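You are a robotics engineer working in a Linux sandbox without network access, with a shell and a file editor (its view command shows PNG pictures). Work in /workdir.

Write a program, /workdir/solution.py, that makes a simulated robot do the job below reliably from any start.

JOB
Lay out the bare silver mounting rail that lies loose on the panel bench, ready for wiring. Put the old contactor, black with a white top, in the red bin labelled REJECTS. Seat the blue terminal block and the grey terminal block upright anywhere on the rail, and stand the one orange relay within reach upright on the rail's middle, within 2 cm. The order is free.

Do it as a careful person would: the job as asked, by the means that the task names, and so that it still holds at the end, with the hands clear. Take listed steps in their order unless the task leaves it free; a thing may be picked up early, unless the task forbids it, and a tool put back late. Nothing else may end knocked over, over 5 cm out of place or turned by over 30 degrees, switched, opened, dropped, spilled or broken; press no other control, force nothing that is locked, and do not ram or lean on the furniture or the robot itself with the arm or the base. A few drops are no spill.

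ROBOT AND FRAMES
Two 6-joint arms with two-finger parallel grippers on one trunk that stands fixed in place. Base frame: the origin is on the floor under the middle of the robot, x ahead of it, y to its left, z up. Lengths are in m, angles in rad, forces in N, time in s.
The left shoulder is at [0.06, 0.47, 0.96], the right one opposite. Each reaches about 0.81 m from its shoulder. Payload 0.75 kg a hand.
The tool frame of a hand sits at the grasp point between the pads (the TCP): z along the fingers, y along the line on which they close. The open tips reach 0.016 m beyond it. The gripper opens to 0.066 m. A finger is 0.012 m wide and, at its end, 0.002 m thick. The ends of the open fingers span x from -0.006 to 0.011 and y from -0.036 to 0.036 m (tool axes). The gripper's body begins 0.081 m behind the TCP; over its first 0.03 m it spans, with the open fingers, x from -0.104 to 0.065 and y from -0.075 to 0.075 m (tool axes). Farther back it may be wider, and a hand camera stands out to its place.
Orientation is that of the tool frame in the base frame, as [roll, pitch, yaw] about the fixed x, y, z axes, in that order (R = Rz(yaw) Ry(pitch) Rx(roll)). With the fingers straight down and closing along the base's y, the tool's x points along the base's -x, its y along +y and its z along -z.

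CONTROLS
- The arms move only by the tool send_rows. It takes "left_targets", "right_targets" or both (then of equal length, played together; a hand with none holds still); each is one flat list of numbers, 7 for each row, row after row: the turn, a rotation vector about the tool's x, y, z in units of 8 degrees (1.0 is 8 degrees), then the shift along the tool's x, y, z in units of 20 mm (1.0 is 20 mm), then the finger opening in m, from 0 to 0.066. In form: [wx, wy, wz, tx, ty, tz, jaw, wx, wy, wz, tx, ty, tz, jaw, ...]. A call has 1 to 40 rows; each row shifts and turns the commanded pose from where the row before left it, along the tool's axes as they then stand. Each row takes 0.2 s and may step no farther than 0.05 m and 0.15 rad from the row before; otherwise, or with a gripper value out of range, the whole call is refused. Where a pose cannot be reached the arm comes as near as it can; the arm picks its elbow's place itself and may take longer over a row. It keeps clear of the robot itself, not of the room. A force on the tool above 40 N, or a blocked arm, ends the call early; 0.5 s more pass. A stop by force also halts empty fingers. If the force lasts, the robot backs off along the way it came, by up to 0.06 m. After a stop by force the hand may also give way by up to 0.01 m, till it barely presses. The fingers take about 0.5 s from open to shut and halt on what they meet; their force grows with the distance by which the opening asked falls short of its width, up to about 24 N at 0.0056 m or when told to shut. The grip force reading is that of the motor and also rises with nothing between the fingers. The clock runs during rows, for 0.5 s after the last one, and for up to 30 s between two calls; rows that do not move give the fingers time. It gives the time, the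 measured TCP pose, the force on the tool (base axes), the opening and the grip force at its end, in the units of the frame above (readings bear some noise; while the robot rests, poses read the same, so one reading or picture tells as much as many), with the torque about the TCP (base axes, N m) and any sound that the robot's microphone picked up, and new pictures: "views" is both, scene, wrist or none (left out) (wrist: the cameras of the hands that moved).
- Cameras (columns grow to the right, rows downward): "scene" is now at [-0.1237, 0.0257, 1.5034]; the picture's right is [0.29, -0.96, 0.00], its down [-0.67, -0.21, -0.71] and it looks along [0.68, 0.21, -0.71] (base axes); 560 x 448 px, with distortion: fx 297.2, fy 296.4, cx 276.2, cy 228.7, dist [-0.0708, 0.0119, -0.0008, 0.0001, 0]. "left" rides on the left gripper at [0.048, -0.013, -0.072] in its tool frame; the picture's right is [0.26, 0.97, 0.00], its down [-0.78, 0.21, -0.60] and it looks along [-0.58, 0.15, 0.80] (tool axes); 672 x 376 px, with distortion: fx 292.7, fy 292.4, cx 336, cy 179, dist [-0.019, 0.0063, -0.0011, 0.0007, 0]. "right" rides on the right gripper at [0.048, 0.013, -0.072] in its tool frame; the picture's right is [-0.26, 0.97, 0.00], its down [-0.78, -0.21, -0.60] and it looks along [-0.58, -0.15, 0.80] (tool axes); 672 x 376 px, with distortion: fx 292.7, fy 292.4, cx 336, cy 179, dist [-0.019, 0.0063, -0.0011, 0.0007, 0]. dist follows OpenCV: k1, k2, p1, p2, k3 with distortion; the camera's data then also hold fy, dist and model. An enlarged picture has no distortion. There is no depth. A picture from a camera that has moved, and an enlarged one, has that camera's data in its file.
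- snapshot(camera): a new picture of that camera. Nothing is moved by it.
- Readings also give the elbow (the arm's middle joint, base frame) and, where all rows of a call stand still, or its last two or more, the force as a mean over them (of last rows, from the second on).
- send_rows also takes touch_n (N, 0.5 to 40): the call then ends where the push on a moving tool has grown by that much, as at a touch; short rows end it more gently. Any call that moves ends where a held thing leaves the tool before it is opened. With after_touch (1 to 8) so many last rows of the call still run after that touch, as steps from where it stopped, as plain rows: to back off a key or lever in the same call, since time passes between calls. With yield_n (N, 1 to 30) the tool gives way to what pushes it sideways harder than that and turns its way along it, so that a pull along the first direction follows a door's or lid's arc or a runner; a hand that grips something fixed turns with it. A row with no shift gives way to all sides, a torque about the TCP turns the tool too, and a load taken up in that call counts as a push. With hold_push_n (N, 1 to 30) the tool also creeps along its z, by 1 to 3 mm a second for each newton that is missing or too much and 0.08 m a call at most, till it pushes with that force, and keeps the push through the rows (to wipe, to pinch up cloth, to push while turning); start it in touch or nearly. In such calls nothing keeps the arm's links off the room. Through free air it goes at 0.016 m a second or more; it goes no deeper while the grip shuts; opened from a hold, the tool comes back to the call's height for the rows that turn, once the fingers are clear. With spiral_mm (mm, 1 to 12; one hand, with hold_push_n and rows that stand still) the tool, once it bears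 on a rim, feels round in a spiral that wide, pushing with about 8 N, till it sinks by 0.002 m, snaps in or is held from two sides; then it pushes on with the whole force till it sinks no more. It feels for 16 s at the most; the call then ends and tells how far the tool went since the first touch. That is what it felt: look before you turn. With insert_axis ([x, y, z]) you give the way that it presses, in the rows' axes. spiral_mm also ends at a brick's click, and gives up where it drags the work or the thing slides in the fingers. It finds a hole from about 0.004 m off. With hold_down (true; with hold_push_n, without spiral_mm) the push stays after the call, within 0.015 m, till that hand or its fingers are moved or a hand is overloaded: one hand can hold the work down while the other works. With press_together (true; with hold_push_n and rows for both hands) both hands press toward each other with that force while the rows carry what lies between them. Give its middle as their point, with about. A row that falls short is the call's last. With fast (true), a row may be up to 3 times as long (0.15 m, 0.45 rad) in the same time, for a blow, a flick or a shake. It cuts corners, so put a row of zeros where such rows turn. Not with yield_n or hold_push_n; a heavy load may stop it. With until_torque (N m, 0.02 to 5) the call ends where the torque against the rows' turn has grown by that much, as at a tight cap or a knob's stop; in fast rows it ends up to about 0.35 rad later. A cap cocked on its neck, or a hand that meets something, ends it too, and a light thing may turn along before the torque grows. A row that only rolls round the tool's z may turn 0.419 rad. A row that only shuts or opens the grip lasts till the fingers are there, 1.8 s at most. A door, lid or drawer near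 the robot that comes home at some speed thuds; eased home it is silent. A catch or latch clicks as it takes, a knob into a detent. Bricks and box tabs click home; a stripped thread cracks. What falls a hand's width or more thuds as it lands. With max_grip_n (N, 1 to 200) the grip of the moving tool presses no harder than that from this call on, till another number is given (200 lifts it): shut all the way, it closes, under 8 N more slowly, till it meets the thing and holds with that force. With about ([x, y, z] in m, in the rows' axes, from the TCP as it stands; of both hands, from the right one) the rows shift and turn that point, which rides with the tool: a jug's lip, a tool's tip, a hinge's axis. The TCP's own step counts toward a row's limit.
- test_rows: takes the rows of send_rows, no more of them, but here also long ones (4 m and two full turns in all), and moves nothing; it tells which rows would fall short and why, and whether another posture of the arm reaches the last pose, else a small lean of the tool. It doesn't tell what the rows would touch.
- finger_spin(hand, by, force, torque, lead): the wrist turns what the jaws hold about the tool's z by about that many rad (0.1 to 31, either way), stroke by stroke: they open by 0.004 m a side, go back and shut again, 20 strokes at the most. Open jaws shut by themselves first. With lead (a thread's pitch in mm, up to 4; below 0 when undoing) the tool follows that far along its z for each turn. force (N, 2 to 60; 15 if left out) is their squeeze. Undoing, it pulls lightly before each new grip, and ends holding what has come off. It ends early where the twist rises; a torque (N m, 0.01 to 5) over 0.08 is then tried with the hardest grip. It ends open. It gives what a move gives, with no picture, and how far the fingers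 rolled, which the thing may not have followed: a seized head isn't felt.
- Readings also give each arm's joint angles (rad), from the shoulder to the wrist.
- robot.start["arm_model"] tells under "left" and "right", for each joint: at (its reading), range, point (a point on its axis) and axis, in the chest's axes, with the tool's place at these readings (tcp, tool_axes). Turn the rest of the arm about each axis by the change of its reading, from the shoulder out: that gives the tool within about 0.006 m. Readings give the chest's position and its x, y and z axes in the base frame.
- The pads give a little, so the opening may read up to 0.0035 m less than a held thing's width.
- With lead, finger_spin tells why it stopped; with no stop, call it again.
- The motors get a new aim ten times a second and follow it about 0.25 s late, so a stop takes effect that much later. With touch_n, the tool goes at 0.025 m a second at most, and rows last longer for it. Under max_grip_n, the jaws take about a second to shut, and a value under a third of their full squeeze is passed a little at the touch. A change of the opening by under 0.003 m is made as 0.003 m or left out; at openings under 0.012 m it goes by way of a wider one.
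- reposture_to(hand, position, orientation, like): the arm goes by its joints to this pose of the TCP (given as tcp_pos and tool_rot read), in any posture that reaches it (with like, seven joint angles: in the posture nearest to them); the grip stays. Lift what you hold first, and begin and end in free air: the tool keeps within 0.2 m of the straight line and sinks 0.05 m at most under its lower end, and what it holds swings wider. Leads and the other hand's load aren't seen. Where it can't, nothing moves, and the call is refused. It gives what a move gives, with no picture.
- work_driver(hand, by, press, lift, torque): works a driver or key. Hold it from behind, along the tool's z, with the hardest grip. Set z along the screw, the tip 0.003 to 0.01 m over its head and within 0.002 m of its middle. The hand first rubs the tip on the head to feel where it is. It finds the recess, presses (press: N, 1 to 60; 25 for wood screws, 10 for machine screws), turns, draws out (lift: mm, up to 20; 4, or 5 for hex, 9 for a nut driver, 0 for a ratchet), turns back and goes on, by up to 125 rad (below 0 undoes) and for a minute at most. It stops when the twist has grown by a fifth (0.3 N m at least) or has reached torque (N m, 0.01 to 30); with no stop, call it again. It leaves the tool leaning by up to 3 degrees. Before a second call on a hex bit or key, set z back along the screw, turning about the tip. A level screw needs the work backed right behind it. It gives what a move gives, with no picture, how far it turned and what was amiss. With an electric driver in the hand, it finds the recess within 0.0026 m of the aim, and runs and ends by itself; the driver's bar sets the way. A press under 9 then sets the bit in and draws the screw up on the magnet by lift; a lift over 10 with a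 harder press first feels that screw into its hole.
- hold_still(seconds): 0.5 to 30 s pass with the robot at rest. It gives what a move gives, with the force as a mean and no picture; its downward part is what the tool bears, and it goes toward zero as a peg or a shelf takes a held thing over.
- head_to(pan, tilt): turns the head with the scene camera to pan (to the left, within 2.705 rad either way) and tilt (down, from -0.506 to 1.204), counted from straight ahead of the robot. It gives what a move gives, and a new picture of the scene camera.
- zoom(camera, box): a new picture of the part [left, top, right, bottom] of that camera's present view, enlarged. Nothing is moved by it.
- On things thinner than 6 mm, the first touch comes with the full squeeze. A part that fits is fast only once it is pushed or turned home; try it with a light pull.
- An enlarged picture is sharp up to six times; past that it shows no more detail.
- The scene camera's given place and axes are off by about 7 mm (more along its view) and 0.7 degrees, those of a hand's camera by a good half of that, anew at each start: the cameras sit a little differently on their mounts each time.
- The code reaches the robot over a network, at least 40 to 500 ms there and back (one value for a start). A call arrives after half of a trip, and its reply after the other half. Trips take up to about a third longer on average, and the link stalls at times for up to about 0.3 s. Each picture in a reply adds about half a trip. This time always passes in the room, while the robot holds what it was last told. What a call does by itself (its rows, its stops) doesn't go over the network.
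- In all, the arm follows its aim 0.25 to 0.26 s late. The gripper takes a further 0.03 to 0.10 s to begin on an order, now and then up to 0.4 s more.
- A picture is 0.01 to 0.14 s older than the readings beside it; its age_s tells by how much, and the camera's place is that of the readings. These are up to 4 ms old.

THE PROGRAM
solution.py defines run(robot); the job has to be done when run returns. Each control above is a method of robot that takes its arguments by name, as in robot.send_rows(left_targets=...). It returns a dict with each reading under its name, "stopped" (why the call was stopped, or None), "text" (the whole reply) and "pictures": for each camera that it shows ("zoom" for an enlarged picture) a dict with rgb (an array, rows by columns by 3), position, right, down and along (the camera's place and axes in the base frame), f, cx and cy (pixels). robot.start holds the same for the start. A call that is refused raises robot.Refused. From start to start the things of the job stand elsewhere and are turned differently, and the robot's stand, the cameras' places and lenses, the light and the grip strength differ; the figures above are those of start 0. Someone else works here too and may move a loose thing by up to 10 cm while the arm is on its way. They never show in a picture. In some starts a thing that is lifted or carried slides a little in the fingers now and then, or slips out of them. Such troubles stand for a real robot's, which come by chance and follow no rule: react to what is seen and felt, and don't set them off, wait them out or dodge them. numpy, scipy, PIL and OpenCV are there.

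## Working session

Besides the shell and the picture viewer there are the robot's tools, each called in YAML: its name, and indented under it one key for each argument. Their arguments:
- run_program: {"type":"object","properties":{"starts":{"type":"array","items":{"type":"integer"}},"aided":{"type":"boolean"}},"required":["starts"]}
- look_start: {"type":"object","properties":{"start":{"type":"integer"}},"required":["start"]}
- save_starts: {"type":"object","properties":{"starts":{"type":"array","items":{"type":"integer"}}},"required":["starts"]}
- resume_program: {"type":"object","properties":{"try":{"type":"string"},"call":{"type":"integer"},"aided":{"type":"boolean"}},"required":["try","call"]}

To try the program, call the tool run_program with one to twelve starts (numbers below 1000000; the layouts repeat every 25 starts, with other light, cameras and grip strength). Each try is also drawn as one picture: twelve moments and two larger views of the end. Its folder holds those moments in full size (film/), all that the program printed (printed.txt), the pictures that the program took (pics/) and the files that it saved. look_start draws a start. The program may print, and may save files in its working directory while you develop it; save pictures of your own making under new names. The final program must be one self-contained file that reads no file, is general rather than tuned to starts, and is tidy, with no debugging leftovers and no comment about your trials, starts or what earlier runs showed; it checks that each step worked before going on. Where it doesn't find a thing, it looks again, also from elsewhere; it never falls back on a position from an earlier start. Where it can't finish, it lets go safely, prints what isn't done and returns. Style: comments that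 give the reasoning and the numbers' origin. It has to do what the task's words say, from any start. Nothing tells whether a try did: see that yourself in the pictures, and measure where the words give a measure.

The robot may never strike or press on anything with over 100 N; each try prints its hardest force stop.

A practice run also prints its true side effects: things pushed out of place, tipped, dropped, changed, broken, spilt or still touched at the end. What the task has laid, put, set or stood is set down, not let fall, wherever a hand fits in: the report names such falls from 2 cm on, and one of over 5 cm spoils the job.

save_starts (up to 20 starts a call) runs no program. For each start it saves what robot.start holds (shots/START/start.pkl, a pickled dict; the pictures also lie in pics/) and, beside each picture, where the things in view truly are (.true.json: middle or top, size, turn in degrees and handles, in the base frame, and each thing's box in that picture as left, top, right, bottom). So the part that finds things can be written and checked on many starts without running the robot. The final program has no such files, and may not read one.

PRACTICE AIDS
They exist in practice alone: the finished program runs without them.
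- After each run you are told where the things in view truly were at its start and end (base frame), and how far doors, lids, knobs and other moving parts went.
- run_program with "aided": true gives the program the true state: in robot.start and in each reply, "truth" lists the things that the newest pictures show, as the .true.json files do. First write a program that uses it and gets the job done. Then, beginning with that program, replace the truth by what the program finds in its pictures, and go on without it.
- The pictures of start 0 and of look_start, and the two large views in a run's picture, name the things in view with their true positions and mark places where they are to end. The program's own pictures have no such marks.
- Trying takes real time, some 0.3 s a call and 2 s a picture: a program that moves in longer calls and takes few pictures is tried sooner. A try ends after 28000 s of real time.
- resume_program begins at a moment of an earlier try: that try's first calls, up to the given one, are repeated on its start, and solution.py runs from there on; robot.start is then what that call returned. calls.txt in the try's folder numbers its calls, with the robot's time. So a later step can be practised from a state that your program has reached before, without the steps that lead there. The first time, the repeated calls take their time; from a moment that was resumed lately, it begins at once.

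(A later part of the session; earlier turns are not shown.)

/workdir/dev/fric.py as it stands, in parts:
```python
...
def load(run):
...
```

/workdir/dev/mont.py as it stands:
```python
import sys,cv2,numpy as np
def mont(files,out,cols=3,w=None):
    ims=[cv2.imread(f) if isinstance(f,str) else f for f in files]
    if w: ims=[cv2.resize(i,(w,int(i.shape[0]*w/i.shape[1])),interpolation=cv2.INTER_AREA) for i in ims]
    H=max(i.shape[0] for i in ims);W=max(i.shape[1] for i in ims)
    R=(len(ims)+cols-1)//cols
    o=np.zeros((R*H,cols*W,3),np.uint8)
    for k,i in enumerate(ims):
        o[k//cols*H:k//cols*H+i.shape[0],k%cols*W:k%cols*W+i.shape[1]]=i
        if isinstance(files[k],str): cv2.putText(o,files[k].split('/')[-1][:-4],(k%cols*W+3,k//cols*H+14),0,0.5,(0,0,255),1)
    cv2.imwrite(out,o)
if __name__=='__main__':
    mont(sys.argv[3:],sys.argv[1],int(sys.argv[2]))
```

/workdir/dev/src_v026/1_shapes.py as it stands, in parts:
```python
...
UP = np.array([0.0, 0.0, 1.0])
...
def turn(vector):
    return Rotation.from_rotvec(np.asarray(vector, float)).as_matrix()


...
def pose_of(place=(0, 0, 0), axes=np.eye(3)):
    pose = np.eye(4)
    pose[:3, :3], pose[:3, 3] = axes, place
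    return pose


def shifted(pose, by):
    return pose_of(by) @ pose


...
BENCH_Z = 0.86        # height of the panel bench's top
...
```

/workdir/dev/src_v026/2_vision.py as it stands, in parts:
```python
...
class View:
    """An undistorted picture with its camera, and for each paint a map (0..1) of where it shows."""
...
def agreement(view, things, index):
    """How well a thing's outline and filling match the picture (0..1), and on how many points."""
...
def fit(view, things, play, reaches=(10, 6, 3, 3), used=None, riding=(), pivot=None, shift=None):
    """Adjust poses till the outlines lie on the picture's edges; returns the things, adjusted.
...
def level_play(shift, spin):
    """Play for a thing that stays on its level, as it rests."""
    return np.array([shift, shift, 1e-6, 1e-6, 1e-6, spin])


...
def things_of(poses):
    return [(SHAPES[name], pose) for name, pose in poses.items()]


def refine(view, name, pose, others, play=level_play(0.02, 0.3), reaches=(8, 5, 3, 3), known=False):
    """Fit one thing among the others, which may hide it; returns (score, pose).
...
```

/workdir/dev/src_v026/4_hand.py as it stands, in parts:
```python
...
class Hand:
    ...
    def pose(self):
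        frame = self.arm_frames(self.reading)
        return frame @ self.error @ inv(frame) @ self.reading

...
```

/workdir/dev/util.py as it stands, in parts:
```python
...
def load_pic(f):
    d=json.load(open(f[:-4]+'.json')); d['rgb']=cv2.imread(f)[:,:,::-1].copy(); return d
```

```bash
cd /workdir; cat src/5_plan.py src/6_job.py
```

```text
# ---------------------------------------------------------------- planning
# A cost of about 1 is a slight drawback; inf rules a choice out.

PAD_X = 0.003            # the pads' middle, along the tool's x
FINGER_ROOM = 0.024      # the fingers open this much wider than the thing
HOPELESS = 60            # stands in for inf where a later move may yet open a way
BY_WAY_COST = 14         # for setting a thing down on the way and taking it anew
MAX_LEAN = 66 * DEG      # of the fingers, from straight down; the camera's clearance often allows less

# tool: its pose in the thing's frame. skew: how far the closing fingers are to turn the thing first.
Grasp = namedtuple("Grasp", "tool width cost skew", defaults=(0, 0))

# Where a part can be gripped: the axis along which the fingers close, the point between them, the
# width there, and a cost. A block's ends leave only 5 mm of room a side; its top and shoulders
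# give a little more reach. The contactor hangs best from high up, unless it lies on its side.
BLOCK_GRIPS = [(1, (0, 0, 0.025), 0.016, 0), (0, (0, 0, 0.016), 0.056, 5), (1, (0, 0, 0.034), 0.016, 2),
               (1, (0.015, 0, 0.029), 0.016, 4), (1, (-0.015, 0, 0.029), 0.016, 4)]
GRIPS = {
    "blue block": BLOCK_GRIPS, "grey block": BLOCK_GRIPS,
    "relay": [(axis, (0, 0, height), 0.035, cost) for axis in (0, 1) for height, cost in ((0.03, 0), (0.04, 2))],
    "contactor": [(0, (0, 0, 0.058), 0.044, 0), (1, (0, 0, 0.066), 0.041, 3), (0, (0, 0, 0.038), 0.044, 1)],
}


@lru_cache(maxsize=None)
def grasps_for(name):
    """Each grip from all round its axis, and with the pads' middle or (costlier) their very tips."""
    grasps = []
    for axis, point, width, cost in GRIPS[name]:
        # Only something thin turns readily between closing fingers.
        skews = (0, 15, -15, 30, -30) if width < 0.02 and point[0] == 0 else (0,)
        for heading in np.array([0, np.pi]) + (np.pi / 2 if axis == 0 else 0):
            for tilt in np.arange(-180, 180, 7.5) * DEG:
                for depth, extra in ((0.006, 0), (0.010, 2), (0.014, 8)):
                    tool = pose_of(point, tool_axes(heading, tilt)) @ pose_of((-PAD_X, 0, -depth))
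                    grasps += [Grasp(tool, width, cost + extra + abs(skew) / 4, skew * DEG) for skew in skews]
    return grasps


def tool_at(pose, grasp):
    """The tool's pose for taking a thing that stands at pose."""
    return pose_of(pose[:3, 3], turn(grasp.skew * UP) @ pose[:3, :3]) @ grasp.tool


def opening_for(grasp):
    return min(grasp.width + FINGER_ROOM + 0.03 * abs(grasp.skew), OPEN)


def crowding(gap, least, ample):
    return np.where(gap < least, np.inf, 8 * ramp(gap, ample, least) ** 2)


def station_costs(hand, name, poses, grasps, obstacles, taking=False):
    """The cost of having the thing in each grasp (columns) at each of its poses (rows)."""
    if taking:
        tools = np.array([tool_at(pose, grasp) for pose in poses for grasp in grasps])
    else:
        tools = (poses[:, None] @ np.array([grasp.tool for grasp in grasps])).reshape(-1, 4, 4)
    station, which = np.divmod(np.arange(len(tools)), len(grasps))
    costs = np.full(len(tools), np.inf)
    live = np.flatnonzero((lean_of(tools @ pose_of(axes=FINGERS_DOWN)) < MAX_LEAN) & (np.abs(tools[:, 2, 1]) < 0.35))
    if not len(live):
        return costs.reshape(len(poses), -1)
    tools = tools[live]
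    # The arm must also reach the pose from which it comes down: into the bin, from over its wall.
    levels = carry(poses, SHAPES[name].corners)[station[live], :, 2].min(1)
    in_bin = np.abs(levels - BENCH_Z - BIN_FLOOR) < 0.001
    above = backed(tools, 0.015)
    above[:, 2, 3] += np.where(in_bin, 0.075, 0.02)
    reach = np.maximum(norm(hand.wrist_of(tools), axis=1), norm(hand.wrist_of(above), axis=1))
    roll, bend, spin = np.abs(hand.wrist_angles(tools))
    high = tools.copy()
    high[:, 2, 3] = HIGH
    awkward = (bend < 0.35) | (roll > 1.6) | (spin > 2.7) | ~hand.wrist_allows(hand.within_reach(high))
    middles = carry(poses, SHAPES[name].middle[None])[station[live], 0]
    strain = 9 * ramp(reach, 0.53, FULL_REACH) ** 2
    if name in SAG:
        # A load adds to the stretched arm's friction. It is only ever lowered in the bin, but lifted elsewhere.
        strain = 2 * strain + 40 * ramp(reach, LOADED_REACH - 0.01, LOADED_REACH + 0.03) ** 2 * ~in_bin
    cost = (np.where(reach > FULL_REACH, np.inf, strain)
            + np.where(awkward, np.inf, 0.5 * spin)
            + 3 * (lean_of(tools @ pose_of(axes=FINGERS_DOWN)) / MAX_LEAN) ** 2
            + 60 * norm((middles - carry(tools, [(PAD_X, 0, 0.006)])[:, 0])[:, :2], axis=1))    # it would swing
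    openings = np.array([opening_for(grasp) for grasp in grasps])[which[live]]
    for opening in np.unique(openings):
        chosen = np.flatnonzero((openings == opening) & np.isfinite(cost))
        for part in np.array_split(chosen, len(chosen) // 1000 + 1) if len(chosen) else ():
            fingers, body = np.min([hand_gaps(backed(tools[part], back), opening, obstacles)
                                    for back in (0, 0.02, 0.04)], axis=0)
            cost[part] += crowding(fingers, 0.003, 0.018) + crowding(body, 0.002, 0.03)
    costs[live] = cost
    return costs.reshape(len(poses), -1)


def room_costs(name, poses, obstacles, least, ample):
    """The cost of how near the thing itself comes to others at each pose."""
    points = carry(poses, SHAPES[name].frame)
    return crowding(obstacles.gap(points, above=points[..., 2].min() + 0.003).min(1), least, ample)


def goals_for(name, bench, axes, obstacles):
    """The poses in which the job wants a thing (now lying with these axes), and their costs."""
    if name == "contactor":
        rests = [(UPRIGHT, 0)] + ([(axes, 4)] if axes[2, 2] < 0.5 else [])
        choices = [
            (resting(name, turn(yaw * UP) @ rest, x, y, BIN_FLOOR), cost)
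            for rest, cost in rests for yaw in np.arange(0, 360, 15) * DEG
            for x in np.linspace(-0.032, 0.032, 5) for y in np.linspace(-0.04, 0.04, 5)]
    elif name == "relay":
        choices = [(pose_of(RAIL_TOP * UP, turn(quarter * np.pi / 2 * UP)), 0) for quarter in range(4)]
    else:
        # Blocks stand across the rail, as they are wired, between the relay's place and an end.
        choices = [
            (pose_of((side * along, 0, RAIL_TOP), turn(facing * np.pi / 2 * UP)), cost)
            for along, cost in ((0.05, 4), (0.06, 1), (0.07, 0), (0.078, 1.5))
            for side in (1, -1) for facing in (1, -1)]
    poses = bench.poses[BASES[name]] @ np.array([pose for pose, _ in choices])
    costs = np.array([cost for _, cost in choices]) + room_costs(name, poses, obstacles, 0.008, 0.025)
    return poses[np.isfinite(costs)], costs[np.isfinite(costs)]


def spots_for(name, bench, axes, obstacles):
    """Poses on free mat, well in from the bench's edge, and their costs. An upended thing is laid flat."""
    free = (distance_to(~bench.top) > 0.05) & IN_REACH & (obstacles.gap(GRID) > 0.045)
    rests = [(UPRIGHT, 0)] + ([(rest.axes, 10) for rest in RESTS[name] if abs(rest.axes[2, 2]) < 0.1]
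                              if axes[2, 2] < 0.5 else [])
    choices = [(resting(name, turn(yaw * UP) @ rest, x, y), cost) for x, y, _ in GRID[::12, ::12][free[::12, ::12]]
               for rest, cost in rests for yaw in np.arange(0, 360, 20) * DEG]
    if not choices:
        return np.zeros((0, 4, 4)), np.zeros(0)
    poses = np.array([pose for pose, _ in choices])
    costs = np.array([cost for _, cost in choices]) + room_costs(name, poses, obstacles, 0.02, 0.05)
    return poses[np.isfinite(costs)], costs[np.isfinite(costs)]


Move = namedtuple("Move", "cost hand grasp goal base")     # base: the bin or rail, None for a spot


class Planner:
    """Chooses how to move one thing from where it is: straight to a goal, or to a spot on the way."""

    def __init__(self, name, pose, bench, hands):
        self.name, self.pose, self.bench, self.hands = name, pose, bench, hands
        self.obstacles = bench.obstacles(without=name)
        self.grasps = grasps_for(name)
        self.plain = [grasp for grasp in self.grasps if grasp.cost <= 7 and not grasp.skew]    # enough from a spot
        self.goals = goals_for(name, bench, levelled(pose), self.obstacles)

    def costs(self, hand, poses, grasps, taking=False):
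        return station_costs(hand, self.name, poses, grasps, self.obstacles, taking)

    def best_of(self, starts, poses, pose_costs, base=None):
        """The cheapest move to one of the poses; starts lists (hand, grasps, their costs so far)."""
        best = Move(np.inf, None, None, None, None)
        ways = 4 * norm((poses - self.pose)[:, :2, 3], axis=1)
        for hand, grasps, so_far in starts:
            if len(grasps) and len(poses):
                total = self.costs(hand, poses, grasps) + so_far + (pose_costs + ways)[:, None]
                row, column = np.unravel_index(total.argmin(), total.shape)
                if total[row, column] < best.cost:
                    best = Move(total[row, column], hand, grasps[column], poses[row], base)
        return best

    def onward_costs(self, spots):
        """For each spot, the cost of the best move from there to a goal."""
        goals, goal_costs = self.goals
        if not len(goals):
            return np.full(len(spots), HOPELESS)
        # With no such move, a spot nearer to the goal is still some gain.
        onward = HOPELESS + 40 * norm(spots[:, :2, 3] - goals[:, :2, 3].mean(0), axis=1)
        for hand in self.hands:
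            ends = (self.costs(hand, goals, self.plain) + goal_costs[:, None]).min(0)
            ends += [grasp.cost for grasp in self.plain]
            good = [k for k in np.argsort(ends)[:12] if np.isfinite(ends[k])]
            if good:
                from_spots = self.costs(hand, spots, [self.plain[k] for k in good])
                onward = np.minimum(onward, (from_spots + ends[good]).min(1))
        return onward

    def choose(self, starts):
        direct = self.best_of(starts, *self.goals, BASES[self.name])
        if direct.cost < BY_WAY_COST + 8:
            return direct
        spots, costs = spots_for(self.name, self.bench, levelled(self.pose), self.obstacles)
        if not len(spots):
            return direct
        by_way = self.best_of(starts, spots, costs + BY_WAY_COST + self.onward_costs(spots))
        return by_way if by_way.cost < direct.cost else direct

    def takes(self, failed=()):
        """For each hand, its best grasps and their costs; tool poses like those that failed cost more."""
        starts = []
        for hand in self.hands:
            costs = self.costs(hand, self.pose[None], self.grasps, taking=True)[0]
            for k in np.flatnonzero(np.isfinite(costs)):
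                costs[k] += self.grasps[k].cost + 3 * sum(
                    angle_between(tool_at(self.pose, self.grasps[k]), tool) < 25 * DEG for tool in failed)
            good = [k for k in np.argsort(costs)[:60] if np.isfinite(costs[k])]
            starts.append((hand, [self.grasps[k] for k in good], costs[good]))
        return starts

    def from_bench(self, failed=()):
        """The best move with any hand and grasp."""
        return self.choose(self.takes(failed))

    def in_hand(self, hand):
        """The best move for a thing as the hand now holds it."""
        return self.choose([(hand, [Grasp(inv(hand.grip), hand.width)], 0)])

    def estimate(self):
        """A quick guess, with no search for spots, of the whole cost and of where the thing ends."""
        starts = self.takes()
        direct = self.best_of(starts, *self.goals)
        if direct.cost < BY_WAY_COST + 8:
            return direct.cost, direct.goal
        last = self.best_of([(hand, self.plain, [grasp.cost for grasp in self.plain]) for hand in self.hands], *self.goals)
        if not last.hand:
            return 2 * HOPELESS, self.pose
        by_way = min(costs.min(initial=HOPELESS) for _, _, costs in starts) + BY_WAY_COST + 4 + last.cost
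        return (direct.cost, direct.goal) if direct.cost < by_way else (by_way, last.goal)


def best_order(names, bench, hands):
    """The order that costs least in all: a thing may be in another's way both before and after its move."""
    best = {frozenset(): (0, [], bench.poses)}          # for each set of things done: cost, order and map
    for _ in names:
        before, best = best, {}
        for done, (so_far, order, poses) in before.items():
            imagined = copy(bench)
            imagined.poses = poses
            for name in [name for name in names if name not in done]:
                cost, goal = Planner(name, poses[name], imagined, hands).estimate()
                # Of orders that cost about the same, one that comes earlier is kept.
                if so_far + cost + 0.5 < best.get(done | {name}, [np.inf])[0]:
                    best[done | {name}] = so_far + cost, order + [name], {**poses, name: goal}
    return best[frozenset(names)][1]


# ---------------------------------------------------------------- the job

MOST_MOVES = 7           # of one thing, which takes one or two; the rest is for mishaps
MOST_SEARCHES = 3        # with the hands, for things that the survey misses
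HOVER = 0.012            # the last look before setting down is from this high
PRESS = 0.003            # aimed this far past a touch, the soft arm bears on it with about 1 N
OVER_ALL = 0.11          # above the bench: over the tallest thing, wherever that may have been put


class Job:
    def __init__(self, robot):
        self.bench = Bench(robot)
        self.hands = [Hand(robot, side, self.bench) for side in SHOULDERS]
        self.failed = {name: [] for name in BASES}       # the tool poses of takes that went wrong
        self.moves_left = dict.fromkeys(BASES, MOST_MOVES)

    def planner(self, name, pose):
        return Planner(name, pose, self.bench, self.hands)

    def size_up(self, name, hand):
        """The first look at a thing; returns whether it shows.

        The scene camera can mistake how a small part lies. So where it matches poorly, it is sought
        afresh in the hand's picture, which is sharper and from another side.
        """
        strict = not self.failed[name]
        try:
            return hand.look(name, far=True, strict=strict, least=SURE)
        except Trouble:
            mapped = self.bench.poses.pop(name)
        try:
            view = hand.look(far=True)
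            score, pose = self.bench.seek(view, name, mapped[:3, 3]) if view else (0, None)
        finally:
            self.bench.poses[name] = mapped
        if score > SURE and apart(name, pose, mapped) > 0.01:
            self.bench.poses[name], self.bench.seen_close = pose, name
            raise Trouble(f"the {name} is not as it seemed")
        return hand.look(name, far=True, strict=strict)

    def take(self, name, hand, grasp):
        """Close in on a thing in three steps, looking after each, and grip it."""
        planned = norm(hand.wrist_of(tool_at(self.bench.poses[name], grasp)))
        reach = max(planned + 0.004, LOADED_REACH + 0.008) if name in SAG else FULL_REACH

        def target():
            tool = tool_at(self.bench.poses[name], grasp)
            if norm(hand.within_reach(tool, reach) - tool) > 0.004:
                raise Trouble(f"the {name} is farther than it seemed")
            return tool

        hand.opening = opening_for(grasp)
        # Drawn back and toward the camera's side, the hand has the thing in the picture's middle.
        hand.come_out(hand.lifted_clear(target() @ pose_of((0.025, 0, -0.09)), 0.04))
        if not self.size_up(name, hand):
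            raise Trouble(f"the {name} does not show in the hand's camera")
        hand.travel(backed(target(), 0.045))
        hand.look(name)
        hand.home_in(backed(target(), 0.03), 0.003)
        hand.look(name)
        for _ in range(3):
            hand.home_in(target(), 0.0025)
            hand.look(name)
            if hand.is_at(target(), 0.0035):
                break
        hand.set_fingers(0)
        # The pads give, so the opening reads up to 3.5 mm less than the width.
        if not -0.005 < hand.width - grasp.width < 0.003:
            hand.set_fingers(opening_for(grasp))
            raise Trouble(f"the fingers did not close squarely on the {name}")
        hand.hold(name, inv(grasp.tool))
        del self.bench.poses[name]

    def set_down(self, hand, move, strict=False):
        """Bring the held thing over its goal, line it up by sight and lower it till it bears."""
        name, planned_grip = hand.held, hand.grip
        relative = inv(self.bench.poses[move.base]) @ move.goal if move.base else move.goal

        def target(height):
            goal = self.bench.poses[move.base] @ relative if move.base else relative
            if angle_between(hand.grip, planned_grip) > 8 * DEG and np.isinf(station_costs(
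                    hand, name, goal[None], [Grasp(inv(hand.grip), hand.width)], self.bench.obstacles())).all():
                raise Trouble(f"the {name} has slid too far in the fingers")
            return shifted(goal @ inv(hand.grip), height * UP)

        # The bin is first seen from over its 69 mm walls and short of it: from there on, the shoulder only sinks.
        far = hand.within_reach(target(0.1), LOADED_REACH) if move.base == "bin" else backed(target(0), 0.05)
        hand.travel(hand.vantage(far, move.base))
        seen = hand.look(move.base, far=True, strict=strict)
        hand.travel(target(2 * HOVER))
        seen = hand.look(move.base, far=not seen) or seen
        if move.base and not seen:
            raise Trouble(f"the {move.base} does not show in the hand's camera")
        if move.base == "bin" and norm((hand.pose - target(2 * HOVER))[:3, 3]) < 0.03:
            # Once within the walls, any place will do.
            return self.lower(hand, lambda height: self.grounded(hand, hand.pose, height), "bin")
        # The relay is no wider than the rail, so 5 mm aside it would miss one of the flanges.
        aside = 0.003 if name == "relay" and move.base else 0.006
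        slack = np.array([aside, aside, 0.006])
        for _ in range(4):
            hand.home_in(target(HOVER), 0.75 * slack)
            hand.look(move.base)
            if hand.is_at(target(HOVER), slack):
                self.lower(hand, target, move.base)
                if not move.base or abs(carry(inv(self.bench.poses[move.base]), (hand.pose @ hand.grip)[:3, 3])[1]
                                        - relative[1, 3]) < aside:
                    return
        raise Trouble(f"the {name} could not be lined up")

    def lower(self, hand, target, base):
        """Lower the held thing till it bears; target(height) is the tool's pose that much above.

        The joints' friction drowns so light a touch in the force reading. So the thing is down when
        the camera shows no gap, or when the hand twice fails to follow.
        """
        halts, gap = 0, HOVER
        for _ in range(10):
            aim = target(min(gap, 0) - PRESS * (1 + halts))
            hand.go(aim, step=0.004, touching=True)
            halts = halts + 1 if (hand.pose - aim)[2, 3] > PRESS * (0.7 + halts) else 0
            seen = hand.look(base)
            gap = (hand.pose - target(0))[2, 3]
            if (seen and base and gap < 0.002) or halts == 2:
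                break
        if base and gap > (HOVER if base == "bin" else 0.006):
            raise Trouble(f"the {hand.held} does not go down")

    def grounded(self, hand, tool, height):
        """A tool pose, moved up or down till the held thing is this high over what lies beneath it."""
        pose = tool @ hand.grip
        return shifted(tool, (self.bench.level_under(hand.held, pose) - lowest_of(hand.held, pose) + height) * UP)

    @persistent
    def step_back(self, hand, taken_at):
        """Carry the held thing high over where it was taken, and see what has changed on the bench."""
        here, there = (self.grounded(hand, end, OVER_ALL)[2, 3] for end in (hand.pose, taken_at))
        hand.go(hand.lifted(here), hand.raised(taken_at, there, LOADED_REACH))
        self.bench.glance()

    def put_back(self, hand, taken_at):
        """Lower the held thing where it was taken, with the hand as it was then: that the arm surely reaches."""
        try:
            hand.travel(self.grounded(hand, taken_at, HOVER))
        except Trouble as trouble:
            print(f"Lowering the {hand.held} right here, as {trouble}.")
            taken_at = pose_of(hand.pose[:3, 3], levelled(hand.pose @ hand.grip) @ hand.grip[:3, :3].T)
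        persistent(self.lower)(hand, lambda height: self.grounded(hand, taken_at, height), None)

    def deliver(self, hand, origin):
        """Lift the gripped thing and set it down, planning anew after each trouble; failing that, put it back."""
        taken_at = hand.pose
        for attempt in range(5):
            try:
                if attempt:
                    self.step_back(hand, taken_at)
                else:
                    hand.withdraw()
                hand.find_grip(hand.picture())
                move = self.planner(hand.held, origin).in_hand(hand)
                if not move.hand:
                    break
                return self.set_down(hand, move, strict=not attempt)
            except Trouble as trouble:
                print(f"Trying again, as {trouble}.")
        self.put_back(hand, taken_at)

    def let_go(self, hand):
        """Open the fingers, and note where the thing should now be for the survey to check."""
        name, pose = hand.held, hand.pose @ hand.grip
        hand.hold(None)
        place = middle_of(name, pose)[:2]
        self.bench.poses[name] = resting(name, levelled(pose), *place, self.bench.level_under(name, pose))
        hand.set_fingers(min(hand.width + FINGER_ROOM, OPEN))

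    def move(self, name, move):
        hand, origin = move.hand, self.bench.poses[name]
        self.moves_left[name] -= 1
        try:
            self.take(name, hand, move.grasp)
            self.deliver(hand, origin)
        except (Trouble, Slipped) as trouble:
            print(f"Looking again, as {trouble}.")
            self.failed[name].append(tool_at(origin, move.grasp))
        if hand.held:
            self.let_go(hand)
        hand.withdraw()
        hand.park()

    def look_around(self):
        """Seek what the survey has missed: with the head turned aside, then with each hand from above."""
        bench = self.bench
        for aside in (0.4, -0.4, 0):
            bench.turn_head(bench.pan + aside)
            bench.update(bench.overview(), bench.missing(), least=SURE)
        for hand in self.hands:
            way = GRID[bench.top & IN_REACH].mean(0) - hand.shoulder
            place = (*(hand.shoulder + 0.4 * way / norm(way))[:2], HIGH)         # an easy reach
            for aside in np.array([-75, 0, 75]) * DEG:
                if bench.missing():
                    hand.come_out(pose_of(place, tool_axes(np.arctan2(way[1], way[0]) + aside, 0)))
                    view = hand.look(far=True)
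                    if view:
                        bench.update(view, bench.missing(), least=SURE)
            hand.park()

    def next_move(self):
        poses = self.bench.poses
        names = [name for name, base in BASES.items()
                 if name in poses and base in poses and self.moves_left[name] and not self.bench.is_done(name)]
        for name in best_order(names, self.bench, self.hands):
            move = self.planner(name, poses[name]).from_bench(self.failed[name])
            if move.hand:
                return name, move
        return None, None

    def do(self):
        for hand in self.hands:
            hand.park()
            hand.calibrate()
        self.bench.aim()
        searches = 0
        while True:
            self.bench.survey()
            if self.bench.missing() and searches < MOST_SEARCHES:
                searches += 1
                self.look_around()
            name, move = self.next_move()
            if not name:
                break
            self.move(name, move)

    def report(self):
        undone = [name for name in BASES if not self.bench.is_done(name)]
        for name in self.bench.missing():
            print(f"The {name} was not found.")
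        for name in undone:
            print(f"Not done: the {name} is not {'in' if BASES[name] == 'bin' else 'on'} the {BASES[name]}.")
        if not undone:
            print("Done: the contactor is in the bin, and the relay and both blocks stand on the rail.")


def run(robot):
    job = Job(robot)
    try:
        job.do()
    except (Trouble, robot.Refused) as trouble:
        print(f"Giving up, as {trouble}.")
    job.report()
```

View /workdir/dev/a.png

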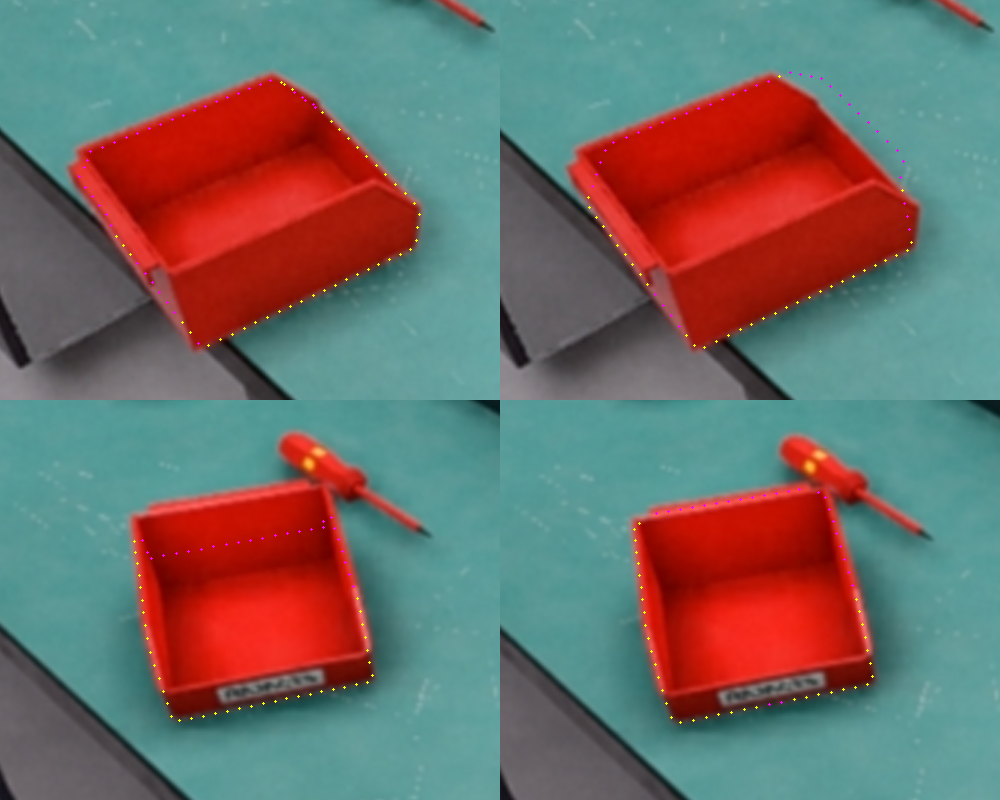

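```bash
cd /workdir; ls shots | head -50 | tr '\n' ' '; ls shots/0 shots/0/pics; cat shots/0/pics/*scene.true.json | head -60; cat dev/util.py; ls runs/026_start205 | head -30
```

```text
0 1 10 11 12 13 14 15 16 17 18 19 2 20 21 22 23 24 3 4 5 6 7 8 9 shots/0:
pics
start.pkl

shots/0/pics:
000_left.json
000_left.png
000_left.true.json
000_right.json
000_right.png
000_right.true.json
000_scene.json
000_scene.png
000_scene.true.json
{"time_s": 0.0, "things": [{"name": "contactor", "centre": [0.431, -0.065, 0.9], "size": [0.045, 0.075, 0.08], "yaw": -135.0, "tilt": 0, "foot_top_z": [0.86, 0.94], "box": [350, 238, 386, 276]}, {"name": "terminal block", "centre": [0.308, 0.068, 0.882], "size": [0.056, 0.016, 0.044], "yaw": 128.0, "tilt": 0, "foot_top_z": [0.86, 0.904], "box": [298, 274, 321, 294]}, {"name": "mounting rail", "centre": [0.491, -0.02, 0.864], "size": [0.2, 0.031, 0.008], "yaw": -56.0, "tilt": 0, "foot_top_z": [0.86, 0.867], "box": [319, 234, 383, 256]}, {"name": "terminal block", "centre": [0.599, -0.121, 0.882], "size": [0.056, 0.016, 0.044], "yaw": 148.0, "tilt": 0, "foot_top_z": [0.86, 0.904]}, {"name": "relay", "centre": [0.492, -0.13, 0.887], "size": [0.036, 0.036, 0.055], "yaw": 74.0, "tilt": 0, "foot_top_z": [0.86, 0.915], "box": [385, 237, 404, 261]}]}import sys,pickle,glob,time,json; sys.path.insert(0,'/workdir/dev')
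from sol import *
from mont import mont
np.set_printoptions(precision=1,suppress=True,linewidth=170)
def truth_poses(tr):
    out={};bl=[]
    for t in tr:
        c=t.get('centre',t.get('top')); n=t['name']
        if n not in('contactor','terminal block','mounting rail','relay','rejects bin','picking bin'): continue
        T=pose_of((c[0],c[1],BENCH_Z),turn((0,0,np.radians(t['yaw']))))
        if n=='terminal block': bl.append(T)
        else: out[{'mounting rail':'rail','rejects bin':'bin','picking bin':'bin'}.get(n,n)]=T
    if len(bl)==2: out['blue block'],out['grey block']=bl
    return out
def draw(view,things,scale=1):
    im=cv2.resize(np.clip(view.rgb[:,:,::-1],0,255).astype(np.uint8),None,fx=scale,fy=scale,interpolation=cv2.INTER_CUBIC)
    for k in range(len(things)):
        o=outline(view,things,k)
        if o is None: continue
        t,ok=find_edges(view,o,3)
        for uv,g,tt in zip(o.pixels,ok,t):
            p=((uv+0.5)*scale-0.5).round().astype(int)
            cv2.circle(im,tuple(int(v) for v in p),1,(0,255,255) if g and abs(tt)<1.5 else (255,0,255),-1)
    return im
def yaw(T): return np.degrees(np.arctan2(T[1,0],T[0,0]))
def replay(f):
    (state,poses,focus,k),pic,reply=pickle.load(open(f,'rb'))
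    pic=dict(pic); pic['rgb']=cv2.imdecode(pic['rgb'],1)
    class R:
        start={'head pan, tilt':[0,0]}
        def send_rows(**k): return {**reply,'pictures':{state['side']:pic}}
    b=Bench(R); b.poses=poses
    h=Hand.__new__(Hand); vars(h).update(state); h.robot=R; h.bench=b
    def picture():
        h.note(reply); h.v=View(pic,close=True); h.v.pose=h.mount; return h.v
    h.picture=picture
    return h,focus,k
def shown(h):
    T=h.v.pose@inv(h.mount)
    return things_of(h.bench.poses)+[(finger_shape(round(h.width,4)),T)]+([(SHAPES[h.held],T@h.grip)] if h.held else [])
def load_pic(f):
    d=json.load(open(f[:-4]+'.json')); d['rgb']=cv2.imread(f)[:,:,::-1].copy(); return d
calls.txt
dev.txt
film
film.png
look002.pkl
look003.pkl
look004.pkl
look005.pkl
look006.pkl
look007.pkl
look008.pkl
look009.pkl
look010.pkl
look011.pkl
look012.pkl
look013.pkl
look015.pkl
look016.pkl
look017.pkl
look018.pkl
look019.pkl
look020.pkl
look021.pkl
look022.pkl
look023.pkl
look024.pkl
look026.pkl
look027.pkl
look028.pkl
look029.pkl
```

```bash
cd /workdir; python3 - <<'E'
import json,glob
for s in range(25):
    for f in glob.glob(f'shots/{s}/pics/*.true.json'):
        for t in json.load(open(f))['things']:
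            if 'bin' in t['name']: print(s,t['name'],t.get('centre',t.get('top')),t['size'],t['yaw']); break
        else: continue
        break
E
cat > dev/t22.py <<'E'
from util import *
# free z (and all poses jointly): how far along the line of sight would each thing like to be?
for d in sorted(glob.glob('../runs/026_start*/')+glob.glob('../runs/017_start*/')):
    try: poses,top,cl=pickle.load(open(d+'map001.pkl','rb'))
    except Exception: continue
    f=sorted(glob.glob(d+'pics/*_zoom.png'))[0]
    v=View(load_pic(f)); out=[]
    for name in ('bin','rail'):
        if name not in poses: continue
        others=things_of({k:p for k,p in poses.items() if k!=name})
        res=[]
        for q in ((0,2) if name=='bin' else (0,)):
            p0=poses[name]@pose_of(axes=turn(q*np.pi/2*UP))
            s0,_=refine(v,name,p0,others)
            sc,p=refine(v,name,p0,others,play=np.array([.03,.03,.03,1e-6,1e-6,.3]),reaches=(10,8,5,3,3))
            res.append(f'{s0:.2f}->{sc:.2f} dz {1e3*(p[2,3]-BENCH_Z):+.0f}')
        out.append(name+' '+' | '.join(res))
    print(d[8:-1],'  '.join(out),flush=True)
E
cd dev; OMP_NUM_THREADS=1 python3 t22.py
```

```text
3 rejects bin [0.662, 0.187, 0.863] [0.135, 0.148] -110.0
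4 rejects bin [0.573, 0.229, 0.863] [0.135, 0.148] -24.0
5 rejects bin [0.573, 0.261, 0.863] [0.135, 0.148] 37.0
7 rejects bin [0.71, 0.202, 0.863] [0.135, 0.148] -137.0
8 picking bin [0.616, 0.241, 0.895] [0.145, 0.181, 0.07] 9.0
9 rejects bin [0.703, 0.221, 0.863] [0.135, 0.148] -40.0
11 rejects bin [0.636, 0.279, 0.863] [0.135, 0.148] -34.0
12 rejects bin [0.347, 0.533, 0.863] [0.135, 0.148] -108.0
13 picking bin [0.584, 0.225, 0.895] [0.145, 0.181, 0.07] 45.0
14 rejects bin [0.671, 0.136, 0.863] [0.135, 0.148] 61.0
17 rejects bin [0.653, 0.189, 0.863] [0.135, 0.148] -76.0
18 rejects bin [0.578, 0.185, 0.863] [0.135, 0.148] -46.0
22 rejects bin [0.705, 0.298, 0.863] [0.135, 0.148] -72.0
23 rejects bin [0.616, 0.115, 0.863] [0.135, 0.148] 47.0
24 rejects bin [0.463, 0.129, 0.863] [0.135, 0.148] 57.0
017_start200 bin 0.99->0.99 dz -3 | 0.83->0.83 dz +1  rail 0.99->0.99 dz +1
017_start201 bin 1.00->1.00 dz -2 | 0.76->0.74 dz -3  rail 0.99->1.00 dz +8
017_start202 bin 0.99->1.00 dz +7 | 0.74->0.77 dz +8  rail 1.00->1.00 dz +5
017_start203 bin 0.89->0.89 dz +3 | 0.74->0.74 dz +0  rail 1.00->1.00 dz +5
017_start204 bin 0.72->0.82 dz +29 | 0.63->0.56 dz +14  rail 1.00->1.00 dz -1
017_start206 bin 1.00->1.00 dz -3 | 0.75->0.76 dz +0  rail 1.00->1.00 dz +2
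017_start207 bin 0.86->0.91 dz -4 | 0.70->0.71 dz -3  rail 0.99->1.00 dz +2
017_start208 bin 0.69->1.00 dz +18 | 0.62->0.71 dz +13  rail 0.97->0.99 dz +17
017_start209 bin 0.96->0.98 dz +3 | 0.83->0.83 dz +1  rail 1.00->1.00 dz +2
017_start210 bin 0.79->1.00 dz +18 | 0.67->0.76 dz +17  rail 0.97->0.99 dz +13
017_start215 bin 1.00->1.00 dz +3 | 0.81->0.81 dz +2  rail 1.00->1.00 dz +4
017_start220 bin 1.00->1.00 dz -4 | 0.78->0.78 dz -3  rail 1.00->1.00 dz +2
026_start205 bin 0.60->0.93 dz +18 | 0.58->0.71 dz +17  rail 0.95->0.98 dz +17
026_start211 bin 0.89->0.89 dz +1 | 0.78->0.76 dz -2  rail 0.99->1.00 dz +6
026_start212 bin 0.96->1.00 dz +8 | 0.80->0.76 dz +7  rail 0.98->1.00 dz +9
026_start213 bin 1.00->1.00 dz +1 | 0.73->0.75 dz +1  rail 1.00->1.00 dz +1
026_start214 bin 1.00->1.00 dz -2 | 0.78->0.78 dz -1  rail 1.00->1.00 dz +3
026_start217 bin 0.73->0.98 dz +15 | 0.79->0.89 dz +14  rail 0.99->1.00 dz +11
026_start218 bin 0.85->0.85 dz -3 | 0.69->0.70 dz -5  rail 1.00->0.99 dz -3
026_start221 bin 0.98->1.00 dz -9 | 0.76->0.79 dz -9  rail 0.99->0.99 dz +2
026_start222 bin 0.81->0.89 dz +12 | 0.69->0.94 dz +17  rail 0.98->1.00 dz +12
026_start223 bin 0.75->1.00 dz +15 | 0.60->0.76 dz +16  rail 0.94->0.99 dz +14
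026_start224 bin 0.98->1.00 dz +6 | 0.72->0.76 dz +4  rail 0.99->0.98 dz +9
026_start265 bin 1.00->1.00 dz -4 | 0.80->0.80 dz -3  rail 1.00->1.00 dz -3
```

```bash
cd /workdir; cat dev/hook.py; cat dev/build.sh; cat dev/rep.py; sed -n 288,316p src/4_hand.py
```

```text
# ================= DEV HOOKS =================
import time as _t, pickle as _pk, traceback as _tb
np.set_printoptions(precision=1, suppress=True, linewidth=200)
_LOG = open("dev.txt", "w"); _N = [0]; _LAST = {}
def _p(*a): print(*a, file=_LOG, flush=True)
def _draw(view, things, tag):
    im = np.clip(view.rgb[:, :, ::-1], 0, 255).astype(np.uint8).copy()
    for k in range(len(things)):
        o = outline(view, things, k)
        if o is None: continue
        t, ok = find_edges(view, o, 3)
        for uv, g, tt in zip(o.pixels, ok, t):
            cv2.circle(im, tuple(int(v) for v in uv.round()), 1, (0, 255, 255) if g and abs(tt) < 1.5 else (255, 0, 255), -1)
    _N[0] += 1; cv2.imwrite(f"v{_N[0]:03d}_{tag}.jpg", im); return _N[0]
def _wrap(cls, name):
    def deco(f):
        old = getattr(cls, name)
        setattr(cls, name, lambda self, *a, **k: f(old, self, *a, **k))
    return deco
def _yaw(T): return np.degrees(np.arctan2(T[1, 0], T[0, 0]))
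@_wrap(Hand, "picture")
def _(old, self):
    _LAST["view"] = old(self); return _LAST["view"]
@_wrap(Hand, "look")
def _(old, self, focus=None, **k):
    p0, g0, ok = self.pose, self.grip, False
    state = ({a: b for a, b in vars(self).items() if a not in ("robot", "bench", "view")}, dict(self.bench.poses), focus, k)
    try:
        r = old(self, focus, **k); ok = True if r else None; return r
    finally:
        v = _LAST["view"]; T = v.pose @ inv(self.mount)
        th = things_of(self.bench.poses) + [(finger_shape(round(self.width, 4)), T)] + ([(SHAPES[self.held], T @ self.grip)] if self.held else [])
        n = _draw(v, th, "look"); names = list(self.bench.poses) + ["fing", "held"]
        pic = dict(_LAST["reply"]["pictures"][self.side]); pic["rgb"] = cv2.imencode(".png", pic["rgb"])[1]
        _pk.dump((state, pic, {a: b for a, b in _LAST["reply"].items() if a != "pictures"}), open(f"look{n:03d}.pkl", "wb"))
        sc = " ".join(f"{names[i][:4]}{s:.2f}/{c}" for i in range(len(th)) for s, c in [agreement(v, th, i)] if c >= 15)
        _p(f"  look{n} {focus} {'far' if k.get('far') else ''} {'' if ok else 'UNSEEN' if ok is None else 'FAIL'} dp", (T - p0)[:3, 3] * 1e3, "dr", np.degrees(turn_vector(T @ inv(p0))), sc,
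           *(("dgrip", (self.grip - g0)[:3, 3] * 1e3, np.degrees(turn_vector(self.grip @ inv(g0))), f"low {(lowest_of(self.held, T @ self.grip) - BENCH_Z) * 1e3:.1f} lean {np.degrees(lean_of(T @ self.grip)):.1f}") if self.held else ()))
@_wrap(Hand, "calibrate")
def _(old, self):
    m = self.mount; old(self); _p("calib", self.side, (self.mount - m)[:3, 3] * 1e3)
@_wrap(Hand, "follow")
def _(old, self, legs, *a, **k):
    r = old(self, legs, *a, **k); path = np.concatenate(legs)
    _p(f"    go {norm((path[-1] - path[0])[:3, 3]) * 1e3:.0f}mm miss", (self.reading - path[-1])[:3, 3] * 1e3, f"{np.degrees(angle_between(self.reading, path[-1])):.1f}deg d{norm(self.wrist_of(self.pose)) * 1e3:.0f} legs {len(legs)} F{norm(r[self.side + '_force']):.0f}", f"t={r['t']:.0f}", "lead", (self.lead * 1e3).round().astype(int), "sh", (self.breakaway[:, 1] * 1e3).round().astype(int),
       "SHORT" if "short" in r["text"] else "")
    return r
@_wrap(Hand, "set_fingers")
def _(old, self, o, *a, **k):
    old(self, o, *a, **k); _p(f"  fingers {o * 1e3:.0f} -> {self.width * 1e3:.1f}")
@_wrap(Bench, "overview")
def _(old, self):
    _LAST["ov"] = old(self); return _LAST["ov"]
@_wrap(Bench, "survey")
def _(old, self):
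    t = _t.time(); sc = old(self); n = _draw(_LAST["ov"], things_of(self.poses), "survey")
    _p(f"survey{n}", " | ".join(f"{k[:4]} {sc.get(k, 9):.2f} {T[0,3]*1e3:.0f},{T[1,3]*1e3:.0f},{(lowest_of(k,T)-BENCH_Z)*1e3:.0f} y{_yaw(T):.0f} l{np.degrees(lean_of(T)):.0f}{' DONE' if k in BASES and self.is_done(k) else ''}" for k, T in self.poses.items()), "MISSING" if len(self.poses) < 6 else "", f"{_t.time() - t:.0f}s")
    _pk.dump((self.poses, self.top, self.clutter), open(f"map{n:03d}.pkl", "wb")); return sc
@_wrap(Job, "move")
def _(old, self, name, m):
    T = tool_at(self.bench.poses[name], m.grasp)
    _p(f"MOVE {name} {m.hand.side} cost {m.cost:.1f} w{m.grasp.width * 1e3:.0f} gc{m.grasp.cost:.0f} skew {np.degrees(m.grasp.skew):.0f} tilt {-np.degrees(np.arcsin(T[2, 0])):.0f} reach {norm(m.hand.wrist_of(T)):.3f} -> {m.base}", m.goal[:2, 3] * 1e3)
    return old(self, name, m)
@_wrap(Job, "take")
def _(old, self, *a):
    try: return old(self, *a)
    except Trouble as e: _p(" TROUBLE(take)", e); raise
@_wrap(Job, "set_down")
def _(old, self, hand, m, *a, **k):
    _p(f" SET cost {m.cost:.1f} {m.base}", m.goal[:2, 3] * 1e3 if m.hand else None)
    try: return old(self, hand, m, *a, **k)
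    except Trouble as e: _p(" TROUBLE(set)", e); raise
@_wrap(Job, "look_around")
def _(old, self):
    _p("AROUND", self.bench.missing()); old(self); _p(" still", self.bench.missing())
@_wrap(Hand, "anchor")
def _(old, self):
    r = self.reading; old(self); _p("    ANCHOR", (self.reading - r)[:3, 3] * 1e3, _LAST.get("reply", {}).get("stopped") or "")
_J = []
class _Spy:
    def __init__(s, r): s.r = r; s.start = r.start
    def __getattr__(s, n): return getattr(s.r, n)
    def send_rows(s, **k):
        r = s.r.send_rows(**k); _LAST["reply"] = r
        _J.append((k, {a: b for a, b in r.items() if a != "pictures"})); return r
    def reposture_to(s, **k):
        try: r = s.r.reposture_to(**k)
        except s.r.Refused as e: _p("    REFUSED", e); raise
        _J.append((k, {a: b for a, b in r.items() if a != "pictures"})); return r
_run = run
def run(robot):
    try: _run(_Spy(robot))
    except Exception: _p(_tb.format_exc()); __import__('sys').tracebacklimit = 0; raise
    finally: _pk.dump(({a: b for a, b in robot.start.items() if a != "pictures"}, _J), open("rows.pkl", "wb"))
@_wrap(Job, "next_move")
def _(old, self):
    if _LAST.get("reply", {}).get("t", 0) > 1250: _p("TIME CAP"); return None, None
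    return old(self)
#!/bin/bash
# build.sh [final]
cd /workdir; cat src/[0-9]_*.py > dev/sol.py
if [ "$1" = final ]; then cp dev/sol.py solution.py; else cat dev/sol.py dev/hook.py $1 > solution.py; fi
python3 -m py_compile solution.py; rm -rf __pycache__
import sys,glob,re
for d in sorted(glob.glob(f'/workdir/runs/{sys.argv[1]}_*'),key=lambda d:int(d.split('start')[1])):
    L=open(d+'/dev.txt').read().split('\n'); o=[]
    for l in L:
        if l.startswith('MOVE'):
            m=re.match(r'MOVE (\w+).* (left|right) cost (\S+) w(\d+) gc(\S+) skew (\S+) tilt (\S+) reach (\S+) -> (\w+)',l); o.append(f'{m[1][:4]}/{m[2][0]} c{float(m[3]):.0f} t{m[7]}'+(f' w56' if m[4]=='56' else '')+(f' s{m[6]}' if m[6] not in('0','-0') else '')+('>spot' if m[9]=='None' else ''))
        elif 'TROUBLE' in l: o.append('['+l.strip()[8:60]+']')
        elif 'Error' in l: o.append(l)
        elif 'UNSEEN' in l: o.append('unseen')
        elif 'SHORT' in l: o.append('short')
        elif 'MISSING' in l: o.append('MISSING')
    last=[l for l in L if l.startswith('survey')][-1:] or ['']
    print(d.split('start')[1],'L',int(d.split('start')[1])%25,'done',last[0].count('DONE'),'|',', '.join(o))
        return reply

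    def follow(self, legs, step, touching=False):
        """Go along legs of close readings, leading each joint by what it takes to move it its way."""
        lead = wanted = self.lead
        wrist_lead = inv(self.led(self.reading, lead)) @ self.command       # small, and simply kept
        commands, joints = [], np.arange(3)
        last_ways, turned_at = np.zeros(3), np.full(3, np.inf)
        for leg in legs:
            poses = paced(leg, step)
            angles = self.arm_angles(poses)
            for index, pose in enumerate(poses):
                ahead = angles[index:] - angles[index]
                ahead[np.abs(ahead) < 0.0015] = 0              # under a millimetre is no reason to reverse
                ways = np.sign(ahead[(ahead != 0).argmax(0), joints])
                wanted = np.where(ways, self.breakaway[(ways > 0).astype(int), joints], wanted)
                if angles[index, 2] < STRETCHED and ways[1] != ways[2]:
                    # The joint that waits leans the same way as the other, which makes the force read
                    # least. The shoulder stays within its band. Beside a lifting shoulder, which bears
                    # most, the elbow is led past its band's unsure edge, by 3 mm at the hand.
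                    idle, busy = (2, 1) if abs(ahead[:, 1]).max() > abs(ahead[:, 2]).max() else (1, 2)
                    ways[idle] = 0
                    wanted[idle] = np.interp(ways[busy] * idle / 2, (-1, 1), self.breakaway[:, idle])
                    wanted[2] -= 0.01 * (ways[1] < 0)
                turned_at = np.where(ways * last_ways < 0, angles[index], turned_at)
                last_ways = np.where(ways, ways, last_ways)
                while True:
                    change = np.clip(wanted - lead, -TAKE_UP, TAKE_UP)
                    # The elbow crosses its narrow band at once, so it waits for the shoulder to get half way.
```

```bash
cd /workdir; cat > dev/t23.py <<'E'
from util import *
def truth(s):
    tr={}
    for f in glob.glob(f'../shots/{s%25}/pics/*.true.json'):
        for t in json.load(open(f))['things']:
            c=t.get('centre',t.get('top')); tr[(t['name'],tuple(c))]=c
    return [(n,np.array(c)) for (n,_),c in tr.items()]
M={'contactor':'contactor','relay':'relay','rail':'mounting rail','blue block':'terminal block','grey block':'terminal block'}
def err(poses,tr):
    e=[]
    for n,p in poses.items():
        c=[c for m,c in tr if m==M.get(n)]
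        if c:
            d=min([p[:2,3]-x[:2] for x in c],key=norm)
            if norm(d)<0.06: e.append(d)
    e=np.array(e); return f'{1e3*norm(e.mean(0)):4.1f}/{1e3*norm(e-e.mean(0),axis=1).max():4.1f}'
for d in sorted(glob.glob('../runs/026_start*/')+glob.glob('../runs/017_start*/')):
    s=int(d.split('start')[1][:-1])
    poses,top,cl=pickle.load(open(d+'map001.pkl','rb'))
    f=sorted(glob.glob(d+'pics/*_zoom.png'))[0]
    pic=load_pic(f); v=View(pic); given=v.pose.copy(); tr=truth(s)
    things=things_of(poses)
    play={"camera":np.array([1e-6,1e-6,0.015,1e-6,1e-6,1e-6]),**{k:level_play(0.03,0.3) for k in range(len(things))}}
    t2=fit(v,things,play,(8,5,3,3))
    dz=(v.pose-given)[2,3]
    p1={n:t[1] for n,t in zip(poses,t2)}
    al=np.array(pic['along']); sh=al*dz/al[2]; sh[2]=0
    p2={n:shifted(p,sh) for n,p in p1.items()}
    p3={n:shifted(p,0.5*sh) for n,p in p1.items()}
    print(d[8:-1],f'dz {dz*1e3:+5.1f}','raw',err(poses,tr),'vert',err(p1,tr),'half',err(p3,tr),'along',err(p2,tr),' '.join(f'{agreement(v,t2,k)[0]:.2f}' for k in range(len(t2))),flush=True)
E
cd dev; OMP_NUM_THREADS=1 python3 t23.py
```

```text
017_start200 dz  +0.4 raw  9.4/ 2.1 vert  9.1/ 2.0 half  9.3/ 2.0 along  9.4/ 2.0 0.99 1.00 0.91 1.00 0.99 1.00
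017_start201 dz  -0.0 raw 17.9/ 2.0 vert 17.9/ 2.0 half 17.9/ 2.0 along 17.9/ 2.0 1.00 1.00 0.94 0.97 0.99 1.00
017_start202 dz  -5.5 raw 10.8/ 2.1 vert  6.1/ 2.4 half  8.2/ 2.4 along 10.5/ 2.4 1.00 0.95 0.99 1.00 1.00 0.93
017_start203 dz  -3.4 raw  7.7/ 2.8 vert  9.1/ 1.9 half  8.2/ 1.9 along  7.7/ 1.9 0.89 1.00 0.99 0.95 1.00 0.94
017_start204 dz  -4.5 raw  6.5/ 3.0 vert  9.7/ 3.7 half  8.3/ 3.7 along  7.4/ 3.7 0.69 0.89 0.99 1.00 0.99 0.80
017_start206 dz  +1.5 raw 13.5/ 1.5 vert 13.0/ 1.6 half 13.2/ 1.6 along 13.5/ 1.6 1.00 0.94 1.00 1.00 1.00 1.00
017_start207 dz  +0.6 raw 11.6/ 1.7 vert 11.6/ 1.7 half 11.6/ 1.7 along 11.6/ 1.7 0.86 1.00 1.00 1.00 0.99 1.00
017_start208 dz -15.4 raw 18.8/ 9.2 vert  4.3/ 4.7 half 11.7/ 4.7 along 19.1/ 4.7 1.00 1.00 0.97 1.00 0.99 1.00
017_start209 dz  -2.3 raw  3.6/ 0.7 vert  1.8/ 0.7 half  2.8/ 0.7 along  3.8/ 0.7 0.98 1.00 0.99 0.88 1.00 0.94
017_start210 dz -13.0 raw 17.0/ 6.6 vert  4.7/ 2.5 half 10.3/ 2.5 along 16.4/ 2.5 1.00 1.00 0.96 1.00 0.99 1.00
017_start215 dz  -2.7 raw 15.7/ 1.2 vert 16.9/ 1.5 half 16.3/ 1.5 along 15.7/ 1.5 1.00 0.95 0.90 0.97 1.00 0.94
017_start220 dz  +2.9 raw  6.9/ 3.7 vert  9.4/ 3.4 half  8.2/ 3.4 along  7.1/ 3.4 1.00 1.00 0.92 1.00 1.00 1.00
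026_start205 dz -15.2 raw 25.4/ 6.2 vert 12.0/ 2.2 half 19.0/ 2.2 along 26.3/ 2.2 0.93 0.95 0.92 0.93 0.98 1.00
026_start211 dz  -1.5 raw  6.4/ 3.8 vert  6.7/ 4.1 half  6.6/ 4.1 along  6.6/ 4.1 0.89 1.00 0.86 0.86 0.99 1.00
026_start212 dz  -7.5 raw 12.9/ 3.8 vert  6.5/ 1.6 half  9.6/ 1.6 along 12.9/ 1.6 1.00 1.00 0.90 0.86 1.00 0.95
026_start213 dz  -0.2 raw  8.1/ 3.8 vert  8.0/ 2.7 half  7.9/ 2.7 along  7.8/ 2.7 1.00 1.00 0.91 0.85 1.00 0.86
026_start214 dz  +0.5 raw 16.7/ 2.0 vert 16.9/ 1.9 half 16.7/ 1.9 along 16.6/ 1.9 1.00 0.90 0.98 0.80 1.00 1.00
026_start217 dz -11.1 raw 10.1/ 3.9 vert  3.0/ 1.8 half  4.3/ 1.8 along  9.3/ 1.8 0.99 1.00 0.98 0.96 1.00 0.86
026_start218 dz  +3.0 raw  2.0/ 3.4 vert  4.7/ 3.0 half  3.3/ 3.0 along  1.9/ 3.0 0.85 1.00 1.00 0.76 0.99 0.96
026_start221 dz  +5.5 raw  4.1/ 3.1 vert  6.3/ 2.9 half  4.6/ 2.9 along  4.3/ 2.9 1.00 1.00 0.97 1.00 0.99 1.00
026_start222 dz  -8.3 raw 15.9/ 2.6 vert  9.1/ 1.9 half 12.0/ 1.9 along 15.4/ 1.9 0.89 1.00 0.98 1.00 1.00 1.00
026_start223 dz -12.8 raw 19.5/ 4.6 vert  9.4/ 1.4 half 15.3/ 1.4 along 21.4/ 1.4 1.00 1.00 0.96 1.00 0.99 0.90
026_start224 dz  -5.9 raw 21.0/ 4.6 vert 15.6/ 3.1 half 18.1/ 3.1 along 20.6/ 3.1 1.00 0.95 0.94 0.97 1.00
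026_start265 dz  +3.2 raw 16.7/ 2.5 vert 14.2/ 2.2 half 15.3/ 2.2 along 16.5/ 2.2 1.00 1.00 0.95 1.00 1.00 1.00
```

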